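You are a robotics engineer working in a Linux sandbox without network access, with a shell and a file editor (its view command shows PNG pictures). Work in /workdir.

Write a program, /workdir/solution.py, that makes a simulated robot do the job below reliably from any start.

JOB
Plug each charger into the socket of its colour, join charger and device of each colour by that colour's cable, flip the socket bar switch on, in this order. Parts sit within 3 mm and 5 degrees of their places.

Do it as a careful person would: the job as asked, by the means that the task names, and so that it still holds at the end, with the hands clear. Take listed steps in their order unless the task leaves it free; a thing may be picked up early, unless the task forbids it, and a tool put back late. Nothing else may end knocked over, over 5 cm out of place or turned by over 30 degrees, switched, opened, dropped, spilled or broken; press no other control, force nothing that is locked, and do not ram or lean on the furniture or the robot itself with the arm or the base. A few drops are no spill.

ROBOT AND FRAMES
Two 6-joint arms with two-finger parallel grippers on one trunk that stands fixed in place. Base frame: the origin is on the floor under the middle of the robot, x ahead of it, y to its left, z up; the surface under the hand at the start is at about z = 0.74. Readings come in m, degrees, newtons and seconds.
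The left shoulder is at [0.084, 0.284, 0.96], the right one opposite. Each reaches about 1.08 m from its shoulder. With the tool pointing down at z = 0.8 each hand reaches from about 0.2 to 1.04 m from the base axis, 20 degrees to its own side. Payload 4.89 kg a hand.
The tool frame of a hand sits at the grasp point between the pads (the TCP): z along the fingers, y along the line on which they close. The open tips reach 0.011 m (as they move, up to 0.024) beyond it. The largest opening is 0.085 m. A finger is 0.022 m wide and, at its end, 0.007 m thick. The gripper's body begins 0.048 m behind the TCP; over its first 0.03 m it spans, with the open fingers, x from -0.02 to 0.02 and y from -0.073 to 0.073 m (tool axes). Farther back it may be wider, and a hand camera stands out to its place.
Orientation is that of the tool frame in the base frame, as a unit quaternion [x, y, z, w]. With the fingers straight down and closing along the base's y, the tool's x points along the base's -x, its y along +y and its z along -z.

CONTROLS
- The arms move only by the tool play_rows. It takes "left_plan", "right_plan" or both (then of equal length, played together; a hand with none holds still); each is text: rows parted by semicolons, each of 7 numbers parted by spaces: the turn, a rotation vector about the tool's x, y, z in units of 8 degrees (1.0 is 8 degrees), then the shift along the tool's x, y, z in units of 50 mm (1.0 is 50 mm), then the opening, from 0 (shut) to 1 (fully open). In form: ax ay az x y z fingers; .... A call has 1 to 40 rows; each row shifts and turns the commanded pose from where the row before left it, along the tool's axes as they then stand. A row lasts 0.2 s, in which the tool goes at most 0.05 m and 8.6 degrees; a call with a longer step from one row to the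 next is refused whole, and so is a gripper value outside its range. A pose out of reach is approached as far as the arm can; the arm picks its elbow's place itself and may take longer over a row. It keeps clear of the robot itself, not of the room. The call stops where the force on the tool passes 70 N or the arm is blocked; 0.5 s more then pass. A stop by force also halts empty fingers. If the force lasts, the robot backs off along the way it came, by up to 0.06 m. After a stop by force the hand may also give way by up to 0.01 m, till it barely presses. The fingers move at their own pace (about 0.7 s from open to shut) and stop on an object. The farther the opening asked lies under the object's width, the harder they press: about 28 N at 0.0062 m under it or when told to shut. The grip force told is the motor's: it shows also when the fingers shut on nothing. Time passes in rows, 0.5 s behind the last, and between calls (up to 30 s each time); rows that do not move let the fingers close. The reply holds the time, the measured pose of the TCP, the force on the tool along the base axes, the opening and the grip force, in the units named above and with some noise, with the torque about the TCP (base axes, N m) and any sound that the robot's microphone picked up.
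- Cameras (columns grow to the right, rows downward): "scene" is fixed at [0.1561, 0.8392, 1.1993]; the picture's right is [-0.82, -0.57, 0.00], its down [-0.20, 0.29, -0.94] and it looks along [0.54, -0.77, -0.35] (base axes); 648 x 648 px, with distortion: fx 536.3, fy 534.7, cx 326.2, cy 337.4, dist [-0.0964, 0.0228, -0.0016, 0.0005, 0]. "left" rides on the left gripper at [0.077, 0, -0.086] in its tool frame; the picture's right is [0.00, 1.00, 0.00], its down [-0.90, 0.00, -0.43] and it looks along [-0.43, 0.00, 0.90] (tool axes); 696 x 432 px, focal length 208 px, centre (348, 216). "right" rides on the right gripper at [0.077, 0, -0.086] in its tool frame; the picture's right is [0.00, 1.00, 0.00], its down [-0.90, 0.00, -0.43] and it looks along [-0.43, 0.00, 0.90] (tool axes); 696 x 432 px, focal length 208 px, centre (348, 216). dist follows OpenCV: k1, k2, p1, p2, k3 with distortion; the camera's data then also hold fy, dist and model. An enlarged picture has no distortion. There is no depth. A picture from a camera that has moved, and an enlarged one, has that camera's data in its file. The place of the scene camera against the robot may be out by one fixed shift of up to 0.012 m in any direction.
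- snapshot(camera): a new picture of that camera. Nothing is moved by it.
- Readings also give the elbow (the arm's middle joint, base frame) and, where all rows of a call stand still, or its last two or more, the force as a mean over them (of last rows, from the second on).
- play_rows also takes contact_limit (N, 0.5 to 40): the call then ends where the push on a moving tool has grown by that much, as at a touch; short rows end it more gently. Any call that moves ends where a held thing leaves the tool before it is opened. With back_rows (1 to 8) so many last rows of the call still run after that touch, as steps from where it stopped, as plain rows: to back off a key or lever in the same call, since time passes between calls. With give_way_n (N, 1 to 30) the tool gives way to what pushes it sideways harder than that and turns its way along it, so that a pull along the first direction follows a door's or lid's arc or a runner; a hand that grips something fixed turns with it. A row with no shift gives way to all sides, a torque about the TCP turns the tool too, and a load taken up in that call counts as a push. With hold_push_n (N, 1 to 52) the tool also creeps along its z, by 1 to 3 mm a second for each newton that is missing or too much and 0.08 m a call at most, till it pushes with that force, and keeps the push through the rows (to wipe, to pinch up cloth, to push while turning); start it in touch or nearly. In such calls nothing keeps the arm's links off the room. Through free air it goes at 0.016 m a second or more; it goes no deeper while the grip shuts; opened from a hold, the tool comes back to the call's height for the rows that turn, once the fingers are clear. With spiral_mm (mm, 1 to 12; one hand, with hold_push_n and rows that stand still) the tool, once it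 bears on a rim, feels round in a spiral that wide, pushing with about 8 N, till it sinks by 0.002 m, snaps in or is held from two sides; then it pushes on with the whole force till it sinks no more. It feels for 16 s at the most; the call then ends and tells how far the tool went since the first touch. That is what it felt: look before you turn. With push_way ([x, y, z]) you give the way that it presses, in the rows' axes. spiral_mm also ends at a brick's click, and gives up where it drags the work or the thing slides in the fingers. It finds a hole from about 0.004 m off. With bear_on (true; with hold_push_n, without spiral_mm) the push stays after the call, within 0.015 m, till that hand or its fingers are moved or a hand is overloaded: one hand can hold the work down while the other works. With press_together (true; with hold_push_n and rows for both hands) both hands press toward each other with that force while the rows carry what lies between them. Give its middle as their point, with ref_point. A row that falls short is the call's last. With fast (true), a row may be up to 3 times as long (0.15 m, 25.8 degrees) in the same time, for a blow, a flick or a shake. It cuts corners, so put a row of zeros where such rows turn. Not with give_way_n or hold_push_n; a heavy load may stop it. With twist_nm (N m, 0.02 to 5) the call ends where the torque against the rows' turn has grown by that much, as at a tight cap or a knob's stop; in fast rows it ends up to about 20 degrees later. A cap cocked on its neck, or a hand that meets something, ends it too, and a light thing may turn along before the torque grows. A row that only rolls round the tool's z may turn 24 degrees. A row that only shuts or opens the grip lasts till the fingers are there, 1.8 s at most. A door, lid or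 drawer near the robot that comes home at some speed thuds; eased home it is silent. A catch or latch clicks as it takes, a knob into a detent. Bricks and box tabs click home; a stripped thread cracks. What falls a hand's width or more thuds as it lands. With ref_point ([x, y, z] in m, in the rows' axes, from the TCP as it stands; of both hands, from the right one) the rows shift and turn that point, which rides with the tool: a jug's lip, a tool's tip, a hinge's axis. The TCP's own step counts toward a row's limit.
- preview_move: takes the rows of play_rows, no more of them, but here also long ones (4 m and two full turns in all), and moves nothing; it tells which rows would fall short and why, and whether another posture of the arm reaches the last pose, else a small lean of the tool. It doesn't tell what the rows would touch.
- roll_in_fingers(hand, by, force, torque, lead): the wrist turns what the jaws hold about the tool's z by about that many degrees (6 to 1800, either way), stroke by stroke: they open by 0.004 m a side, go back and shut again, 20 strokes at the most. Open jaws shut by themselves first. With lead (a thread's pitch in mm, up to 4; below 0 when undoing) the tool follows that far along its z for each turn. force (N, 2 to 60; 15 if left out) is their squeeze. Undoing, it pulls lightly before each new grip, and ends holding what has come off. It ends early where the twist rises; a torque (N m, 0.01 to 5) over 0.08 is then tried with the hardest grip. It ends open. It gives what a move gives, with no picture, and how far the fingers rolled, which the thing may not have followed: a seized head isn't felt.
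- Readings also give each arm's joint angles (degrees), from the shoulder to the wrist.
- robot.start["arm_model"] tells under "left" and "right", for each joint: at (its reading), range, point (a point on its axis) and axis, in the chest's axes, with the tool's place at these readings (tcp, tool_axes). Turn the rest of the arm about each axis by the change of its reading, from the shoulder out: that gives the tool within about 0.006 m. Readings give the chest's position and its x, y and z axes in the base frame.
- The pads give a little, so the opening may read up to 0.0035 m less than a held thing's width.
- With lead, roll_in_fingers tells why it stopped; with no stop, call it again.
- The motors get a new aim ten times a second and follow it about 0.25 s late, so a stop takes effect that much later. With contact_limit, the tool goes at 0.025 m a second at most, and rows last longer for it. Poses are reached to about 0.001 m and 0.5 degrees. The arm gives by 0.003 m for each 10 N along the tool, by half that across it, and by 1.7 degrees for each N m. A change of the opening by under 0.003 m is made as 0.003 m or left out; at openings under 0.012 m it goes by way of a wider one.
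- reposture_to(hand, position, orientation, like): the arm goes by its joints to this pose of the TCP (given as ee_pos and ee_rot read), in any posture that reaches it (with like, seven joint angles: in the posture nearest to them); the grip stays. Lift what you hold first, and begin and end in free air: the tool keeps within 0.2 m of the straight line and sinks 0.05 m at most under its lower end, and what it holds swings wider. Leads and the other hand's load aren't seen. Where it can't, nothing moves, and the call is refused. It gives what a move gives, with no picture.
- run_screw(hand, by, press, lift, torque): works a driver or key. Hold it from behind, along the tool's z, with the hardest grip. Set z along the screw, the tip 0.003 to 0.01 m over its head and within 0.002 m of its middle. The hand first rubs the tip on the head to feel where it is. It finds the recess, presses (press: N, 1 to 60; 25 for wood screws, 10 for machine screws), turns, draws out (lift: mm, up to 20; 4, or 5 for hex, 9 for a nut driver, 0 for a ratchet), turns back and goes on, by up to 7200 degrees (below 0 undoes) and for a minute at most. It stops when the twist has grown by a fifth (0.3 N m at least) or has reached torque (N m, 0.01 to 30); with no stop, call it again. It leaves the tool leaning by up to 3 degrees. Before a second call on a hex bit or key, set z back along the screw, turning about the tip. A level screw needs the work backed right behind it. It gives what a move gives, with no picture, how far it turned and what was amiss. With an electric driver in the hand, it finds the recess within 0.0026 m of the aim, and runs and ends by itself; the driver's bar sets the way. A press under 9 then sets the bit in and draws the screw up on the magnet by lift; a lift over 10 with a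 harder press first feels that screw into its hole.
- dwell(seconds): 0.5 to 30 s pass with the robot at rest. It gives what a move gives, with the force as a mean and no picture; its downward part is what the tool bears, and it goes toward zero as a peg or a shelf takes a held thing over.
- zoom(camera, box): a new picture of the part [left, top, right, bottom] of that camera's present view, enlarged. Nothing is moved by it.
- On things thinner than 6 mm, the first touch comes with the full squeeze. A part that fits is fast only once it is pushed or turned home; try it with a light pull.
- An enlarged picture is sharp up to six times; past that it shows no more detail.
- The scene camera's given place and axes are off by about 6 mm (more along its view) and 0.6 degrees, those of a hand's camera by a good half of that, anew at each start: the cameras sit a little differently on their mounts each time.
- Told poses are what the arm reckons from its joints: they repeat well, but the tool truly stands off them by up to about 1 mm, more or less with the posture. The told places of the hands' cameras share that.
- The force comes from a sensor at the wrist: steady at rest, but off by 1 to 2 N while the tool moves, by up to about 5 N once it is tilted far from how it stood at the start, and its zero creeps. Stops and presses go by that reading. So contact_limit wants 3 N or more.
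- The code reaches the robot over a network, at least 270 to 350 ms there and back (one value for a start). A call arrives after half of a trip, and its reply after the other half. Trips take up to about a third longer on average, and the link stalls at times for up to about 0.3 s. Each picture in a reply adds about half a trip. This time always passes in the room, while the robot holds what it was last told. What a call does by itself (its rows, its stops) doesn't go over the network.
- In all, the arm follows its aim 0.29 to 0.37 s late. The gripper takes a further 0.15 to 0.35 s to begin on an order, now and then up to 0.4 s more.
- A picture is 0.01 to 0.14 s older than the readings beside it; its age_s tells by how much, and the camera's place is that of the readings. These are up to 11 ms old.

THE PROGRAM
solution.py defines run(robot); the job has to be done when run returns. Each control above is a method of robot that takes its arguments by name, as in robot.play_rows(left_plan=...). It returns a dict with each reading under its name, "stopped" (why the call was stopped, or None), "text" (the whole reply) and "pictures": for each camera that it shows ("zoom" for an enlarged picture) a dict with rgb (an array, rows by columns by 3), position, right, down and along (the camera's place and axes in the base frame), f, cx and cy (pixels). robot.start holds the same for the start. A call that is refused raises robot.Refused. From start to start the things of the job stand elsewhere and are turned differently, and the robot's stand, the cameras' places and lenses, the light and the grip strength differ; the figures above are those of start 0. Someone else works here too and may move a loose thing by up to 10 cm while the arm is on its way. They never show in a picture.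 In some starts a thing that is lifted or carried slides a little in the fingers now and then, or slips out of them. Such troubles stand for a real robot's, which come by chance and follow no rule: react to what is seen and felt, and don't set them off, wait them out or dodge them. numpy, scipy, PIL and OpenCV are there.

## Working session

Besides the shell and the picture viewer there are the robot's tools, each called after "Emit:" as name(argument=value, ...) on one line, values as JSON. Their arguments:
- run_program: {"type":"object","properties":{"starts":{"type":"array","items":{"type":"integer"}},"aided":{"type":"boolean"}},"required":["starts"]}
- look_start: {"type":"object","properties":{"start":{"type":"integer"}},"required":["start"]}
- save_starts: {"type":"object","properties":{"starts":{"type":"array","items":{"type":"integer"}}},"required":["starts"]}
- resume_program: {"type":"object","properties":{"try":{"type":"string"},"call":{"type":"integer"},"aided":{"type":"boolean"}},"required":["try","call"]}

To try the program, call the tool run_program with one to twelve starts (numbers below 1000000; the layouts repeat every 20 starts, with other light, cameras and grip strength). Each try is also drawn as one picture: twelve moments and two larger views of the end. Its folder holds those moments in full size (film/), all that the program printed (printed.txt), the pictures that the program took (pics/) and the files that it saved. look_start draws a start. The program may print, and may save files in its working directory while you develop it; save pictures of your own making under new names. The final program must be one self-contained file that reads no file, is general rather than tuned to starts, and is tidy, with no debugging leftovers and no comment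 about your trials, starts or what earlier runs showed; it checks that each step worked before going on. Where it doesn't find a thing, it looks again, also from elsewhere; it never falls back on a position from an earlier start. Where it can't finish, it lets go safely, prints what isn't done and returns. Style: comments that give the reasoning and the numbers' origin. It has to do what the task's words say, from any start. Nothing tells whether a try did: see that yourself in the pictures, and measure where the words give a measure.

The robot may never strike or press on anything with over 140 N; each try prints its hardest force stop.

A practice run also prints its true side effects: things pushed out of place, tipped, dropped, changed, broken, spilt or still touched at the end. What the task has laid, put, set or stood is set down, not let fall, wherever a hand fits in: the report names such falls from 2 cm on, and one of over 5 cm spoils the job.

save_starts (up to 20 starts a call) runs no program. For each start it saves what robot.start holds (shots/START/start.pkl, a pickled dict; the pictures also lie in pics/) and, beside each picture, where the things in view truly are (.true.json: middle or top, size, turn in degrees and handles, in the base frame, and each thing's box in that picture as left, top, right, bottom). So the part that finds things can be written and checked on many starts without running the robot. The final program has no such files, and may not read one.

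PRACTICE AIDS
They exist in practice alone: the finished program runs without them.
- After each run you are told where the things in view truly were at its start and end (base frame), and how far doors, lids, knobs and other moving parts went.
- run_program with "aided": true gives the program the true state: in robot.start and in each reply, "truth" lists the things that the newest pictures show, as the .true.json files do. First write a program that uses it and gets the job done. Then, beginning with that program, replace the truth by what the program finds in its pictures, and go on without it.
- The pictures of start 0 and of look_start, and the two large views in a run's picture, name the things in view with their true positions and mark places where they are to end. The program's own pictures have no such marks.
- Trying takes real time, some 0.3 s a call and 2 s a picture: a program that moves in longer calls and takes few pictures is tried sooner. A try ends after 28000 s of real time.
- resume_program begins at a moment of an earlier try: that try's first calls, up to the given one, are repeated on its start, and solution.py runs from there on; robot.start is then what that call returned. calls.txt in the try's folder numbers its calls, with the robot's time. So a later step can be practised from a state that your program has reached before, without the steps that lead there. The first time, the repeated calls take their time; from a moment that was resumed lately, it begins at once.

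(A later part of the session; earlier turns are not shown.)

```bash
cd /workdir && ls && ls src runs && wc -l src/*.py && cat src/sol.py
```

```text
cal0.py
cal1.py
cal2.py
cal3.py
cal4.py
col.py
kin.py
lm.py
m1.py
m2.py
m3.py
m4.py
m5.py
mont.py
orth.py
pf.py
pf2.py
pics
runs
shots
solution.py
src
start0
v
vis0.py
runs:
002_start0
003_start0
004_start0
005_start0
006_start0
007_start0
008_start0
009_start0
010_start0
011_start20
011_start40
012_start20
013_start20
013_start40
013_start60
014_start10
014_start14
014_start18
014_start19
014_start4
014_start5
014_start6
014_start7

src:
base0.py
base1.py
core.py
ex1.py
ex10.py
ex11.py
ex2.py
ex3.py
ex4.py
ex5.py
ex6.py
ex7.py
ex8.py
ex9.py
exlib.py
exlib2.py
sol.py
vis0.py
   44 src/base0.py
   67 src/base1.py
  192 src/core.py
   28 src/ex1.py
   66 src/ex10.py
    5 src/ex11.py
   40 src/ex2.py
   31 src/ex3.py
   35 src/ex4.py
   21 src/ex5.py
   29 src/ex6.py
   42 src/ex7.py
   76 src/ex8.py
   20 src/ex9.py
   21 src/exlib.py
   28 src/exlib2.py
  699 src/sol.py
   71 src/vis0.py
 1515 total
"""Plug in the chargers, cable each to the device of its colour, and switch the socket bar on.

Everything is found with the two hand cameras: first roughly by colour, then closely by fitting
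a thing's outline to two pictures taken from either side of it. The left hand serves the socket
bar. The devices lie on a loose board, so one hand holds that down while the other pushes a plug in.

Units are mm, degrees and newtons, in the base frame. A pose is [x, y, z, yaw, pitch, roll]; a
plug points along its own x, and a port's x leads into it.
"""
import pickle  #D
from collections import namedtuple

import cv2
import numpy as np
from scipy import ndimage
from scipy.optimize import least_squares
from scipy.spatial.transform import Rotation

X, Y, Z = np.eye(3)
LOG = []  #D
np.set_printoptions(precision=1, suppress=True, linewidth=200)  #D

# The robot, from its data sheet and its arm model.
DOWN = np.diag([-1.0, 1.0, -1.0])         # tool axes with the fingers straight down
CAMERA = np.array([77.0, 0.0, -86.0])     # a hand camera's place in the tool frame
CAMERA_AXES = np.array([[0, -0.9025, -0.4307], [1, 0, 0], [0, -0.4307, 0.9025]])
FOCAL, PICTURE = 208.0, np.array([696, 432])
FINGERTIP = 24.0                          # how far nearly shut fingers reach beyond the TCP
OPEN = 85.0
STIFFNESS = 3.2                           # N per mm that the arm gives to a level push

# Heights of the parts over the desk. They only start a search; each is measured before a touch.
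DESK = 740.0
BOARD_TOP = DESK + 28
SOCKET_LEVEL = DESK + 39.5
TALLEST_DEVICE = DESK + 62
CLEAR = DESK + 120                        # a TCP this high takes the fingertips over everything
MAP_CORNER = np.array([250, -700])        # plans of the desk: one pixel a mm, from this corner
MAP_SIZE = (850, 1400)

# Ranges of hue, and least saturation, once the picture's colour cast is taken out.
HUES = {"red": (-18, 16, 0.30), "yellow": (39, 70, 0.35), "green": (100, 170, 0.18),
        "purple": (252, 310, 0.20), "wood": (18, 39, 0.28)}
# Weights of R, G and B that set each colour off from grey.
TINTS = {"red": (1, -0.5, -0.5), "yellow": (0.6, 0.4, -1), "green": (-0.8, 1, -0.2),
         "purple": (0.2, -1, 0.8)}
COLOURS = tuple(TINTS)

# The parts' own sizes. body and nose (prongs or metal shell): length, width, height; level: the
# usual height of its middle where it lies; slot: the opening it goes into; push: a third more
# than it takes to snap it home.
Kind = namedtuple("Kind", "name body rounding nose level slot push")
CHARGER = Kind("charger", (56.5, 40.1, 27.1), 5.0, (15.8, 14.0, 6.3), DESK + 35, None, 28)
WIDE = Kind("wide plug", (23.5, 16.1, 9.0), 2.5, (10.0, 12.0, 4.6), DESK + 8, (12.5, 5.1), 28)
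SMALL = Kind("small plug", (23.5, 12.6, 8.1), 2.5, (6.7, 7.5, 2.6), DESK + 8, (9.3, 3.45), 20)
ROCKER = Kind("rocker", (39.0, 21.0, 5.5), 0.8, None, DESK + 81, None, None)


class Trouble(Exception):
    """A step did not work out; the message says what was seen or felt."""


# ---------------------------------------------------------------- geometry

def turned(yaw=0.0, pitch=0.0, roll=0.0):
    """Axes turned by these angles; a pitch above zero lifts the x axis."""
    return Rotation.from_euler("ZYX", [yaw, -pitch, roll], degrees=True).as_matrix()


def angles(axes):
    return Rotation.from_matrix(axes).as_euler("ZYX", degrees=True) * [1, -1, 1]


def tool(yaw=0.0, pitch=0.0, roll=0.0):
    """Tool axes, fingers down and the camera behind; a pitch above zero swings them forward."""
    return turned(yaw, pitch, roll) @ DOWN


def level(point, yaw=0.0):
    return np.r_[point[:3], yaw, 0.0, 0.0]


def placed(points, pose):
    return np.asarray(points, float) @ turned(*pose[3:]).T + pose[:3]


def shifted(pose, ahead=0.0, left=0.0, up=0.0):
    return np.r_[pose[:3] + turned(pose[3]) @ [ahead, left, up], pose[3:]]


def wrapped(angle):
    return (angle + 180) % 360 - 180


def distance(a, b):
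    return np.linalg.norm(a[:2] - b[:2])


def grid(spans, step):
    """All points of a grid that reaches so far to both sides along each axis."""
    axes = [np.arange(-int(span / step), int(span / step) + 1) * step for span in spans]
    return np.stack(np.meshgrid(*axes, indexing="ij"), -1).reshape(-1, len(spans))


def corners(half):
    return np.array([[i, j, k] for i in (-1, 1) for j in (-1, 1) for k in (-1, 1)]) * half


def tip(kind):
    """How far the end of the nose stands ahead of the body's middle."""
    return kind.body[0] / 2 + kind.nose[0]


# ---------------------------------------------------------------- pictures

class View:
    """A hand camera's picture with its geometry, corrected for how the camera really sits."""

    def __init__(self, picture, offset, mount, cast):
        self.picture, self.cast = picture, cast
        self.focal = picture["f"]
        self.centre = np.array([picture["cx"], picture["cy"]]) - 0.5
        told = np.array([picture["right"], picture["down"], picture["along"]]).T
        told = Rotation.from_matrix(told).as_matrix()
        self.eye = np.array(picture["position"]) * 1000 - offset + told @ mount[:3]
        self.axes = told @ Rotation.from_rotvec(mount[3:] / 1000).as_matrix()
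        self.layers = {}

    def pixel(self, points):
        seen = (np.asarray(points) - self.eye) @ self.axes
        return self.centre + self.focal * seen[..., :2] / seen[..., 2:]

    def ray(self, pixels):
        flat = (np.asarray(pixels) - self.centre) / self.focal
        return np.concatenate([flat, np.ones_like(flat[..., :1])], -1) @ self.axes.T

    def layer(self, name):
        """How strongly each pixel shows a colour, is 'not' that colour, or is dark.

        All are ratios to the brightness, so that shade and exposure matter little."""
        if name not in self.layers:
            rgb = cv2.GaussianBlur(self.picture["rgb"].astype(np.float32), (0, 0), 0.9)
            brightness = rgb.mean(2) + 15
            if name in ("dark", "metal"):
                self.layers[name] = -60 * np.log(brightness)
            elif name.startswith("not "):
                self.layers[name] = -self.layer(name[4:])
            else:
                self.layers[name] = 100 * (rgb @ np.float32(TINTS[name])) / brightness
        return self.layers[name]

    def mask(self, colour):
        if "hsv" not in self.layers:
            rgb = cv2.GaussianBlur(self.picture["rgb"].astype(np.float32), (0, 0), 0.7)
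            self.layers["hsv"] = cv2.cvtColor(rgb / np.float32(255 * self.cast), cv2.COLOR_RGB2HSV)
        hue, saturation, value = cv2.split(self.layers["hsv"])
        low, high, least = HUES[colour]
        inside = ((hue - low) % 360 < high - low) & (saturation > least) & (value > 0.1)
        return inside.astype(np.float32)

    @staticmethod
    def sample(image, pixels):
        column, row = np.moveaxis(np.rint(pixels).astype(int), -1, 0)
        return image[row.clip(0, image.shape[0] - 1), column.clip(0, image.shape[1] - 1)]

    def plan(self, image, z, corner=MAP_CORNER, size=MAP_SIZE, scale=1.0):
        """An image of this view laid onto the level plane z: columns along x, rows along y."""
        lens = np.array([[self.focal, 0, self.centre[0]], [0, self.focal, self.centre[1]], Z])
        warp = lens @ self.axes.T @ np.c_[scale * X, scale * Y, np.r_[corner, z] - self.eye]
        return cv2.warpPerspective(image, warp, size, flags=cv2.INTER_LINEAR | cv2.WARP_INVERSE_MAP)

    def edges(self, name, pixels, normals, reach):
        """Along each normal, the place within reach where a layer falls most steeply."""
        steps = np.arange(-reach - 1, reach + 1.01, 0.25)
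        across = normals[:, None] * steps[:, None]
        along = (normals[:, ::-1] * [-1, 1])[:, None] * np.arange(-2, 3)[:, None]
        places = pixels[:, None, None] + across[:, :, None] + along[:, None]
        profile = ndimage.map_coordinates(self.layer(name), [places[..., 1], places[..., 0]],
                                          order=1, cval=np.nan).mean(2)
        fall = -4 * ndimage.gaussian_filter1d(np.nan_to_num(profile), 3, order=1, mode="nearest")
        if name == "metal":               # bright or dark, by what it mirrors
            fall = abs(fall)
        peak = fall.argmax(1).clip(1, len(steps) - 2)
        before, top, after = (fall[np.arange(len(peak)), peak + k] for k in (-1, 0, 1))
        found = ~np.isnan(profile).any(1) & (abs(steps[peak]) < reach + 0.3) & (top > 1)
        offset = steps[peak] + (before - after) / (8 * (before - 2 * top + after) - 1e-9)
        return pixels + normals * offset[:, None], found


def colour_cast(rgb):
    """The tint of the room's grey things, which fill most of a wide picture."""
    rgb = rgb.reshape(-1, 3).astype(float)
    brightness = rgb.mean(1)
    grey = (np.ptp(rgb, axis=1) < 0.25 * rgb.max(1)) & (brightness > 40) & (brightness < 235)
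    return np.median(rgb[grey] / brightness[grey, None], 0)


# ---------------------------------------------------------------- outlines of things

# One convex piece of a thing: the layer it shows in, its vertices, and which of its outline counts.
Part = namedtuple("Part", "layer vertices counts", defaults=[None])


def rounded_box(size, radius, chamfer):
    length, width, height = size
    arc = np.linspace(0, np.pi / 2, 5)
    return np.array([(end * (length / 2 - back),
                      side * (width / 2 - radius + (radius - inset) * np.cos(a)),
                      top * (height / 2 - radius + (radius - inset) * np.sin(a)))
                     for end in (-1, 1) for back, inset in ((0, chamfer), (chamfer, 0))
                     for side in (-1, 1) for top in (-1, 1) for a in arc])


def upright(width, height):
    return corners([0, width / 2, height / 2])[:4]


def shape(colour, kind, held=False):
    if kind in (CHARGER, ROCKER):
        return [Part(colour, rounded_box(kind.body, kind.rounding, kind.rounding / 4))]

    def body_counts(points):
        # The cable hides the middle of the rear edge, and the pads hide the sides.
        x, y = points[:, 0], points[:, 1]
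        return ((x > -10) | (abs(y) > 3.4)) & ((abs(x) > 10.5) | (not held))

    front = kind.body[0] / 2
    shell = rounded_box(kind.nose, 1.0 if kind is SMALL else 0.1, 0.05)
    return [Part(colour, rounded_box(kind.body, kind.rounding, 0.4), body_counts),
            Part("metal", shell + (front + kind.nose[0] / 2) * X,
                 lambda points: points[:, 0] > front + 3.5)]


def port_shape(colour, kind):
    if kind is not CHARGER:
        return [Part("dark", upright(*kind.slot))]

    def straight(points):
        return (abs(points[:, 1]) < 21) | (abs(points[:, 2]) < 15)

    # A socket has a coloured frame with round corners, 5.3 mm wide.
    return [Part(colour, upright(63.0, 51.7), straight),
            Part("not " + colour, upright(52.4, 41.1), straight)]


def outline(view, part, pose, gap=4):
    """Points of a part along its outline in a view, with their outward normals in the picture."""
    pixels = view.pixel(placed(part.vertices, pose))
    hull = cv2.convexHull(pixels.astype(np.float32), returnPoints=False)[:, 0]
    points, normals = [], []
    for i, j in zip(hull, np.roll(hull, -1)):
        side = pixels[j] - pixels[i]
        count = int(np.linalg.norm(side) / gap)
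        for k in range(count):
            normal = side[::-1] * [1, -1] / np.linalg.norm(side)
            normals.append(normal * np.sign(normal @ (pixels[i] - pixels[hull].mean(0))))
            points.append(part.vertices[i] + (part.vertices[j] - part.vertices[i]) * (k + 0.5) / count)
    points, normals = np.reshape(points, (-1, 3)), np.reshape(normals, (-1, 2))
    counts = part.counts(points) if part.counts else slice(None)
    return points[counts], normals[counts]


def search(views, parts, poses, shifts, band=3):
    """Of these poses with each of these shifts, the one with most contrast across the outline.

    Each side weighs the same, or a long dark line would pass for a slot."""
    best, best_score = None, -np.inf
    for pose in poses:
        score = np.zeros(len(shifts))
        for view in views:
            moved = view.pixel(pose[:3] + shifts) - view.pixel(pose[:3])
            for part in parts:
                points, normals = outline(view, part, pose, gap=6)
                pixels = view.pixel(placed(points, pose)) + moved[:, None]
                layer = cv2.GaussianBlur(view.layer(part.layer), (0, 0), band / 3)
                contrast = np.tanh((view.sample(layer, pixels - band * normals)
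                                    - view.sample(layer, pixels + band * normals)) / 20)
                side = np.rint(np.arctan2(*normals.T) / (np.pi / 2)).astype(int) % 4
                weights = 1 / np.bincount(side)[side]
                score += abs(contrast) @ weights / 2 if part.layer == "metal" else contrast @ weights
        if score.max() > best_score:
            best, best_score = np.r_[pose[:3] + shifts[score.argmax()], pose[3:]], score.max()
    return best


def fit(views, parts, pose, leeway, reaches=(8, 5, 3, 3), tag=None):
    """Pull a pose onto the edges in the pictures; leeway is how freely each of its numbers goes.

    Returns the pose and the share of its outline that then lies on an edge."""
    start, leeway = np.array(pose, float), np.array(leeway, float)
    for reach in reaches:
        matches, total = [], 0
        for view in views:
            for part in parts:
                points, normals = outline(view, part, pose)
                if len(points):
                    edge, found = view.edges(part.layer, view.pixel(placed(points, pose)),
                                             normals, reach)
                    matches.append((view, points[found], normals[found], edge[found]))
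                    total += len(points)

        def misses(trial):
            axes = turned(*trial[3:])
            off = [((view.pixel(points @ axes.T + trial[:3]) - edge) * normals).sum(1)
                   for view, points, normals, edge in matches]
            return np.concatenate(off + [0.7 * (trial - start) / leeway])
< truncated lines 396-510 >
...          and 0.7 * width < short < 1.2 * width + 1.3 * height):
            continue
        ways = [level(pose, wrapped(pose[3] + turn)) for turn in (0, 180, 90, 270)]
        if plug:
            # The cable leaves at the rear. Wide and small plugs differ in their outline.
            rear = grid((4, 2, 0), 1.0) - (long / 2 + 5) * X
            mask = view.mask(colour)
            pose = max(ways, key=lambda way: view.sample(mask, view.pixel(placed(rear, way))).sum())
            fits = {k: fit([view], shape(colour, k), pose, [5, 5, 3, 10, 0.1, 0.1])
                    for k in (WIDE, SMALL)}
            if DEBUG_FIND: print("   plug", colour, pose, long, short, [(k.name, f[0], round(f[1], 2)) for k, f in fits.items()])  #D
            if max(fits, key=lambda k: fits[k][1]) is kind:
                found.append(fits[kind][0])
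        elif kind is CHARGER:
            # The prongs make stripes ahead of the body.
            def stripes(way):
                ahead = grid((3, 11, 0), 1.0) + [length / 2 + 10, 0, 3]
                shade = view.sample(view.layer("dark"), view.pixel(placed(ahead, way)))
                return abs(np.diff(shade.reshape(7, -1).mean(0))).sum()

            ways = [fit([view], shape(colour, kind), way, [5, 5, 3, 10, 0.1, 0.1], (16, 8, 4))[0]
                    for way in ways[:2]]
            if DEBUG_FIND: print("   charger", colour, ways[0], long, short, [round(stripes(w)) for w in ways])  #D
            found.append(max(ways, key=stripes))
        else:
            found.append(min(ways[:2], key=lambda way: abs(way[3])))
    return found


# ---------------------------------------------------------------- how a camera sits

def match_features(views, target):
    """Pixels of the same spots in all views (NaN where unseen), matched on plans of the desk."""
    scale, half = 0.45, np.array([110, 170])
    corner, size = target[:2] - half, tuple(int(n) for n in 2 * half / scale)
    sift = cv2.SIFT_create(3000, contrastThreshold=0.004)
    features = []
    for view in views:
        grey = cv2.cvtColor(view.picture["rgb"], cv2.COLOR_RGB2GRAY)
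        plan = view.plan(grey, target[2], corner, size, scale)
        shown = cv2.erode(view.plan(np.full_like(grey, 255), target[2], corner, size, scale), disc(21))
        keys = list({key.pt: key for key in sift.detect(plan, shown)}.values())
        for key in keys:
            key.angle = 0                 # all plans lie the same way round
        keys, descriptors = sift.compute(plan, keys)
        if len(keys) < 20:
            raise Trouble("too little detail in the pictures to calibrate a camera")
        places = (np.array([key.pt for key in keys]) - 0.25) * scale + corner
        features.append((np.c_[places, np.full(len(keys), target[2])], descriptors))
    first, first_descriptors = features[0]
    tracks = np.full((len(first), len(views), 2), np.nan)
    tracks[:, 0] = views[0].pixel(first)
    for index in range(1, len(views)):
        places, descriptors = features[index]
        near = (np.linalg.norm(first[:, None] - places, axis=2) < 25).astype(np.uint8)
        for pair in cv2.BFMatcher().knnMatch(first_descriptors, descriptors, k=2, mask=near):
            if len(pair) == 2 and pair[0].distance < 0.75 * pair[1].distance:
                tracks[pair[0].queryIdx, index] = views[index].pixel(places[pair[0].trainIdx])
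    return tracks[(~np.isnan(tracks[..., 0])).sum(1) >= 2]


def solve_mount(pictures, offset, target):
    """The camera's shift (mm) and turn (mrad) on its mount that make the rays of each spot meet."""
    def views_with(mount):
        return [View(picture, offset, mount, None) for picture in pictures]

    def misses(mount, tracks):
        views, seen, pixels = views_with(mount), ~np.isnan(tracks[..., 0]), np.nan_to_num(tracks)
        rays = np.stack([view.ray(pixels[:, i]) for i, view in enumerate(views)], 1)
        rays /= np.linalg.norm(rays, axis=2, keepdims=True)
        across = (np.eye(3) - rays[..., None] * rays[..., None, :]) * seen[..., None, None]
        pull = np.einsum("tvij,vj->ti", across, [view.eye for view in views])
        spots = np.linalg.solve(across.sum(1) + 1e-9 * np.eye(3), pull[..., None])[..., 0]
        return (np.stack([view.pixel(spots) for view in views], 1) - pixels) * seen[..., None], spots

    mount = np.zeros(6)
    tracks = match_features(views_with(mount), target)
    # False matches are shed in rounds, as the pixels allowed shrink to the pictures' noise.
    for noise, allowed in ((4, 25), (2, 8), (1, 3), (0.5, 1.5), (0.3, 1.2)):
        off, spots = misses(mount, tracks)
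        good = tracks[(abs(off).max((1, 2)) < allowed) & (abs(spots[:, 2] - target[2]) < 60)]
        if len(good) < 30:
            raise Trouble("too few spots agree to calibrate a camera")
        mount = least_squares(lambda trial: np.r_[misses(trial, good)[0].ravel(), trial / 20],
                              mount, loss="cauchy", f_scale=noise).x
    print("   mount", mount, offset, (~np.isnan(good[..., 0])).sum(0))  #D
    return mount


# ---------------------------------------------------------------- a hand

class Hand:
    """One arm with its fingers and camera. Rows are steps, so it keeps the pose last aimed at."""

    def __init__(self, robot, side):
        self.robot, self.side, self.sign = robot, side, 1 if side == "left" else -1
        self.base = 1000 * (np.array(robot.start["chest position"])
                            + robot.start["arm_model"][side]["point"][0])
        self.read(robot.start)
        self.resync()
        self.asked = OPEN                 # the opening that the next rows ask for
        self.grip = None                  # a held thing's (axes, middle) in the tool frame
        self.mount, self.offsets, self.cast = np.zeros(6), [], None
        self.parked = False

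    def read(self, reply):
        self.reply = reply
        self.place = 1000 * np.array(reply[self.side + "_ee_pos"])
        self.axes = Rotation.from_quat(reply[self.side + "_ee_rot"]).as_matrix()
        self.opening = 1000 * reply[self.side + "_opening"]
        self.force = np.array(reply.get(self.side + "_mean force",
                                        reply[self.side + "_contact_force"]))

    def resync(self, loaded=False):
        """Take the aim from the readings; under load it lies beyond them by what the arm gives."""
        self.aim, self.samples = (self.place - loaded * self.force / STIFFNESS, self.axes), 1

    # The arm's links, from its model: 425 and 392 mm, bent by 25 degrees at least, span 795 mm;
    # the wrist adds 100 mm, stands 133 mm to the side and lies 242 mm behind the TCP.

    def beyond_reach(self, place, axes=DOWN):
        wrist = place - 242 * axes[:, 2] - self.base
        return np.hypot(wrist[..., 0], wrist[..., 1]) - 100 - np.sqrt(795 ** 2 - wrist[..., 2] ** 2)

    def facing(self, place):
        """The yaw at which the last joint is in the middle of its 350 degrees."""
        x, y = place[:2] - self.base[:2]
        return np.degrees(np.arctan2(y, x) + self.sign * np.arcsin(133 / max(np.hypot(x, y), 200)))

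    def can_turn(self, place, yaw):
        return abs(wrapped(yaw - self.facing(place))) < 165

    def rows(self, way, step):
        rows, (place, axes) = [], self.aim
        for goal, goal_axes in way:
            ends = []
            for p, a in ((place, axes), (goal, goal_axes)):
                yaw, pitch, roll = angles(a @ DOWN)
                ends.append(np.r_[p, self.facing(p) + wrapped(yaw - self.facing(p)), pitch, roll])
            change = ends[1] - ends[0]
            count = max(np.linalg.norm(change[:3]) / step, np.linalg.norm(change[3:]) / 7.5, 1)
            for pose in np.linspace(*ends, int(np.ceil(count)) + 1)[1:]:
                turn = Rotation.from_matrix(axes.T @ tool(*pose[3:])).as_rotvec(degrees=True)
                rows.append([*turn / 8, *axes.T @ (pose[:3] - place) / 50])
                place, axes = pose[:3], tool(*pose[3:])
        return rows

    def play(self, rows, **options):
        for first in range(0, len(rows), 40):
            plan = "; ".join(" ".join(f"{value:.5f}" for value in [*row, self.asked / OPEN])
                             for row in rows[first:first + 40])
            self.read(self.robot.play_rows(**{self.side + "_plan": plan}, **options))
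            self.parked = False
            self.note(options)  #D
            if self.reply["stopped"]:
                break
        if self.grip and self.opening < self.width - 4:
            self.grip = None
            self.resync()
            raise Trouble("it slipped out of the fingers")

    def note(self, options):  #D
        extra = [l[:170] for l in self.reply["text"].split("\n") if not l.startswith(("left_", "right_", "chest", "t:"))]  #D
        if options or extra: print("  ", self.side[0], "t", self.reply["t"], self.place, angles(self.axes @ DOWN), "F", self.force, "o %.1f" % self.opening, {k: v for k, v in options.items() if k != "push_way"}, extra)  #D
#D
    def go(self, *way, step=45, still=1, free=True):
        """Move through (place, axes) poses; free says that the hand is to end in free air."""
        self.play(self.rows(way, step) + [[0] * 6] * still)
        self.aim = way[-1]
        if self.reply["stopped"]:
            self.resync()
            raise Trouble(f"the {self.side} hand was stopped on its way")
        miss = self.place - self.aim[0]
        if free and np.linalg.norm(miss) > 2:
            print("   missed", self.side, self.aim[0], miss)  #D
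            self.resync()
        elif free:
            # Poses are reached to some 0.4 mm; the mean of the misses is the error of the aim kept.
            self.samples = min(self.samples + 1, 6)
            turn = Rotation.from_matrix(self.axes @ self.aim[1].T).as_rotvec() / self.samples
            self.aim = (self.aim[0] + miss / self.samples,
                        Rotation.from_rotvec(turn).as_matrix() @ self.aim[1])

    def travel(self, place, axes):
        """Take the empty hand over everything to a pose, or as near to it as the arm reaches."""
        outward = np.r_[place[:2] - self.base[:2], 0]
        place = place - max(self.beyond_reach(place, axes), 0) * outward / np.linalg.norm(outward)
        way = [(place, axes)]
        if distance(place, self.aim[0]) > 70:
            if place[2] < CLEAR:
                way.insert(0, (np.r_[place[:2], CLEAR], axes))
            if self.aim[0][2] < CLEAR:
                way.insert(0, (np.r_[self.aim[0][:2], CLEAR], self.aim[1]))
        self.go(*way)

    def park(self):
        """Draw back and up on the arm's own side, out of the other's way."""
        if not self.parked:
            self.travel(np.array([350, self.sign * 340, DESK + 270]), DOWN)
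            self.parked = True

    def touch(self, near, beyond, axes, force=5):
        """Go briskly to near and slowly on toward beyond; says whether something was met."""
        brisk, self.aim = self.rows([(near, axes)], 5), (near, axes)
        self.play(brisk + self.rows([(beyond, axes)], 1.2), contact_limit=force)
        self.resync()
        return bool(self.reply["stopped"])

    def press(self, way, force, seconds, **options):
        """Push along a way with a steady force; says whether something was heard to snap."""
        self.play([[0] * 6] * round(seconds / 0.2), hold_push_n=force,
                  push_way=[float(value) for value in self.axes.T @ way], **options)
        self.resync(loaded=True)
        return "snap" in self.reply["text"]

    def fingers(self, opening):
        self.asked = opening
        self.play([[0] * 6])

    def take_hold(self, pose, width):
        self.fingers(0)
        if abs(self.opening - width) > 1.6:   # wide and small plugs differ by 3.5 mm
            raise Trouble(f"the fingers closed to {self.opening:.1f} mm, not {width} mm")
        self.width = width
        self.regard_as_held(pose)

    def regard_as_held(self, pose):
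        self.grip = self.axes.T @ turned(*pose[3:]), self.axes.T @ (pose[:3] - self.place)

    def held_pose(self):
        return np.r_[self.place + self.axes @ self.grip[1], angles(self.axes @ self.grip[0])]

    def bringing(self, pose):
        """The tool's (place, axes) that put the held thing at a pose."""
        axes = turned(*pose[3:]) @ self.grip[0].T
        return pose[:3] - axes @ self.grip[1], axes

    def let_go(self):
        """Open by 4 mm a side, too little to meet a neighbour, and rise straight out."""
        self.grip = None
        self.fingers(min(self.opening + 8, OPEN))
        self.go((np.r_[self.place[:2], max(self.place[2], CLEAR)], self.axes))

    def look(self, points=None, box=(0, 0, *PICTURE), tag=""):
        """A picture enlarged to take in these points, six times at most; else of a box."""
        if points is not None:
            seen = (points - self.place - self.axes @ CAMERA) @ self.axes @ CAMERA_AXES - self.mount[:3]
            pixels = FOCAL * seen[:, :2] / seen[:, 2:] + PICTURE / 2
            half = PICTURE / 2 * np.clip((np.ptp(pixels, axis=0) / PICTURE).max(), 1 / 6, 1)
            middle = np.clip((pixels.min(0) + pixels.max(0)) / 2, half, PICTURE - half)
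            box = np.rint([*middle - half, *middle + half])
        picture = self.robot.zoom(camera=self.side, box=[int(v) for v in box])["pictures"]["zoom"]
        # The camera's told place has a small fixed offset from where the arm's readings put it.
        self.offsets.append(1000 * np.array(picture["position"]) - self.place - self.axes @ CAMERA)
        if self.cast is None:
            self.cast = colour_cast(picture["rgb"])
        LOG.append(dict(side=self.side, p=self.place, R=self.axes, pic=picture, tag=tag, offset=self.offset(), mount=self.mount, cast=self.cast, t=self.reply["t"]))  #D
        return View(picture, self.offset(), self.mount, self.cast)

    def offset(self):
        return np.median(self.offsets[:9], 0)

    def overlook(self, x, y, up=340):
        """A picture of the desk around (x, y) from high up, cut off short of the fingers."""
        self.asked = OPEN
        self.travel(np.array([x - up / 4, y, DESK + up]), tool(0, 15))
        return self.look(box=(146, 0, 550, 251), tag="survey")

    def calibrate(self, target):
        """The camera sits up to 8 mm off its told place. Six looks at one spot, turned about
        every axis, show by how much."""
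        self.asked, pictures = OPEN, []
        sight = np.array([-0.3, 0, 0.954])    # in the tool frame, clear of the fingers
        for shift, turn in (((0, 0), (0, 0, 0)), ((0, 70), (0, 0, 0)), ((0, 0), (35, 0, 20)),
                            ((-20, 0), (0, 22, 0)), ((0, 0), (-35, 0, -20)), ((-50, -40), (0, 0, 0))):
            axes = tool(*turn)
            self.travel(target + np.r_[shift, 0] - axes @ (250 * sight + CAMERA), axes)
            pictures.append(self.look(target + corners([70, 130, 0]), tag="cal").picture)
        self.mount = solve_mount(pictures, self.offset(), target)
```

```bash
cd /workdir && sed -n 275,425p src/sol.py
```

```text
                layer = cv2.GaussianBlur(view.layer(part.layer), (0, 0), band / 3)
                contrast = np.tanh((view.sample(layer, pixels - band * normals)
                                    - view.sample(layer, pixels + band * normals)) / 20)
                side = np.rint(np.arctan2(*normals.T) / (np.pi / 2)).astype(int) % 4
                weights = 1 / np.bincount(side)[side]
                score += abs(contrast) @ weights / 2 if part.layer == "metal" else contrast @ weights
        if score.max() > best_score:
            best, best_score = np.r_[pose[:3] + shifts[score.argmax()], pose[3:]], score.max()
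    return best


def fit(views, parts, pose, leeway, reaches=(8, 5, 3, 3), tag=None):
    """Pull a pose onto the edges in the pictures; leeway is how freely each of its numbers goes.

    Returns the pose and the share of its outline that then lies on an edge."""
    start, leeway = np.array(pose, float), np.array(leeway, float)
    for reach in reaches:
        matches, total = [], 0
        for view in views:
            for part in parts:
                points, normals = outline(view, part, pose)
                if len(points):
                    edge, found = view.edges(part.layer, view.pixel(placed(points, pose)),
                                             normals, reach)
                    matches.append((view, points[found], normals[found], edge[found]))
                    total += len(points)

        def misses(trial):
            axes = turned(*trial[3:])
            off = [((view.pixel(points @ axes.T + trial[:3]) - edge) * normals).sum(1)
                   for view, points, normals, edge in matches]
            return np.concatenate(off + [0.7 * (trial - start) / leeway])

        result = least_squares(misses, pose, loss="cauchy", f_scale=max(0.6, reach / 5),
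                               x_scale=np.minimum(leeway, 1), max_nfev=40)
        pose = result.x
    support = (abs(result.fun[:-6]) < 1.5).sum() / max(total, 1)
    if tag: draw(tag, views, parts, pose, matches, support)  #D
    return pose, support


def draw(tag, views, parts, pose, matches, support):  #D
    print("   fit", len(LOG), tag, pose, "%.2f" % support)  #D
    ims = {id(v): v.picture["rgb"][..., ::-1].copy() for v in views}  #D
    for v in views:  #D
        for part in parts:  #D
            hull = cv2.convexHull(v.pixel(placed(part.vertices, pose)).astype(np.float32))  #D
            cv2.polylines(ims[id(v)], [(hull * 16).astype(np.int32)], True, (255, 255, 0), 1, cv2.LINE_AA, 4)  #D
    for v, _, _, edge in matches:  #D
        for u in edge: cv2.circle(ims[id(v)], tuple(np.rint(u).astype(int)), 1, (0, 0, 255), -1)  #D
    cv2.imwrite("fit_%03d_%s.jpg" % (len(LOG), tag), np.hstack(list(ims.values())))  #D
#D
#D
# ---------------------------------------------------------------- finding things by colour

def disc(diameter):
    return cv2.getStructuringElement(cv2.MORPH_ELLIPSE, (diameter, diameter))


def patches(view, colour, z, thinnest, gaps=1):
    """Patches of a colour on the plane z, thin lines left out: (pose, length, width) of each."""
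    plan = (view.plan(view.mask(colour), z) > 0.5).astype(np.uint8)
    plan = cv2.morphologyEx(plan, cv2.MORPH_CLOSE, disc(gaps))
    contours = cv2.findContours(cv2.morphologyEx(plan, cv2.MORPH_OPEN, disc(thinnest)),
                                cv2.RETR_EXTERNAL, cv2.CHAIN_APPROX_SIMPLE)[0]
    for contour in contours:
        middle, (length, width), yaw = cv2.minAreaRect(contour)
        if width > length:
            length, width, yaw = width, length, yaw + 90
        yield level(np.r_[middle + MAP_CORNER, z], wrapped(yaw)), length + 1, width + 1


def middle_of_things(view):
    """The middle of the stretch of desk that the coloured things take up, or None."""
    coloured = sum(view.mask(colour) for colour in COLOURS)
    places = np.argwhere(view.plan(coloured, BOARD_TOP) > 0.5)[:, ::-1] + MAP_CORNER
    return np.percentile(places, [1, 99], axis=0).mean(0) if len(places) > 2000 else None


# The devices' board: the middle of its top, heading away from the robot, and its half sizes.
Board = namedtuple("Board", "pose half")


def find_board(view):
    for pose, length, width in patches(view, "wood", BOARD_TOP, 7, gaps=91):
        if 300 < length < 480 and 130 < width < 240:
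            pose[3] = wrapped(2 * (pose[3] + 90)) / 2
            return Board(pose, np.array([width, length]) / 2)
    return None


def on_board(board, points, margin=0.0):
    local = (points[..., :2] - board.pose[:2]) @ turned(board.pose[3])[:2, :2]
    return (abs(local) < board.half + margin).all(-1)


def find_device(view, board, colour):
    """The middle of a device's near lower edge; its port is in the face above that."""
    plan = (view.plan(view.mask(colour), BOARD_TOP) > 0.5).astype(np.uint8)
    places = np.argwhere(plan)
    plan[tuple(places[~on_board(board, places[:, ::-1] + MAP_CORNER, 5)].T)] = 0
    # A phone shows only a rim of colour, so a patch counts with all that it encloses.
    contours = cv2.findContours(plan, cv2.RETR_EXTERNAL, cv2.CHAIN_APPROX_NONE)[0]
    if not contours:
        return None
    rim = max(contours, key=lambda contour: cv2.contourArea(cv2.convexHull(contour)))
    solid = cv2.fillConvexPoly(np.zeros_like(plan), cv2.convexHull(rim), 1)
    axes = turned(board.pose[3])[:2, :2]
    local = (np.argwhere(solid)[:, ::-1] + MAP_CORNER) @ axes
    if len(local) < 1500:
        return None
    near = local[local[:, 0] < local[:, 0].min() + 12]
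    front = axes @ [np.percentile(near[:, 0], 10), near[:, 1].mean()]
    return level(np.r_[front, BOARD_TOP + 10], board.pose[3])


def find_sockets(view):
    """Each colour's socket: a ring of that colour, upright, with none of it inside or outside."""
    places = np.c_[grid((240, 420), 3.0), np.zeros(161 * 281)] + [0, 0, SOCKET_LEVEL]
    places[:, :2] += view.eye[:2] + [280, 0]
    ring = np.array([[0, y, z] for y in (-29, 29) for z in (-10, 10)]
                    + [[0, y, z] for y in (-14, 14) for z in (-23, 23)])
    pixels = [view.pixel(places[:, None] + size * ring) for size in (0.72, 1.0, 1.28)]
    sockets = {}
    for colour in COLOURS:
        inside, on, outside = (view.sample(view.layer(colour), p) for p in pixels)
        score = np.tanh((on - np.maximum(inside, outside)) / 10).mean(1)
        if score.max() > 0.65:
            sockets[colour] = places[score.argmax()]
        if DEBUG_FIND: print("   socket", colour, places[score.argmax()], "%.2f" % score.max(), "next %.2f" % score[np.linalg.norm(places - places[score.argmax()], axis=1) > 30].max())  #D
    if len(sockets) < len(COLOURS):
        return {}
    row = np.array(list(sockets.values()))
    yaw = -np.degrees(np.arctan(np.polyfit(row[:, 1], row[:, 0], 1)[0]))
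    return {colour: level(place, yaw) for colour, place in sockets.items()}


DEBUG_FIND = False  #D
def spot(view, colour, kind):
    """Rough poses of all things of this colour and kind that lie in a view."""
    length, width, height = kind.body
    plug = kind in (WIDE, SMALL)
    found = []
    # Cables are 4 mm thick and the lettering 3 mm; seen at a slant, a thing's sides add to its size.
    for pose, long, short in patches(view, colour, kind.level, 9 if plug else 15, 1 if plug else 5):
        if not (0.75 * length < long < 1.2 * length + 1.3 * height
                and 0.7 * width < short < 1.2 * width + 1.3 * height):
            continue
        ways = [level(pose, wrapped(pose[3] + turn)) for turn in (0, 180, 90, 270)]
        if plug:
            # The cable leaves at the rear. Wide and small plugs differ in their outline.
```

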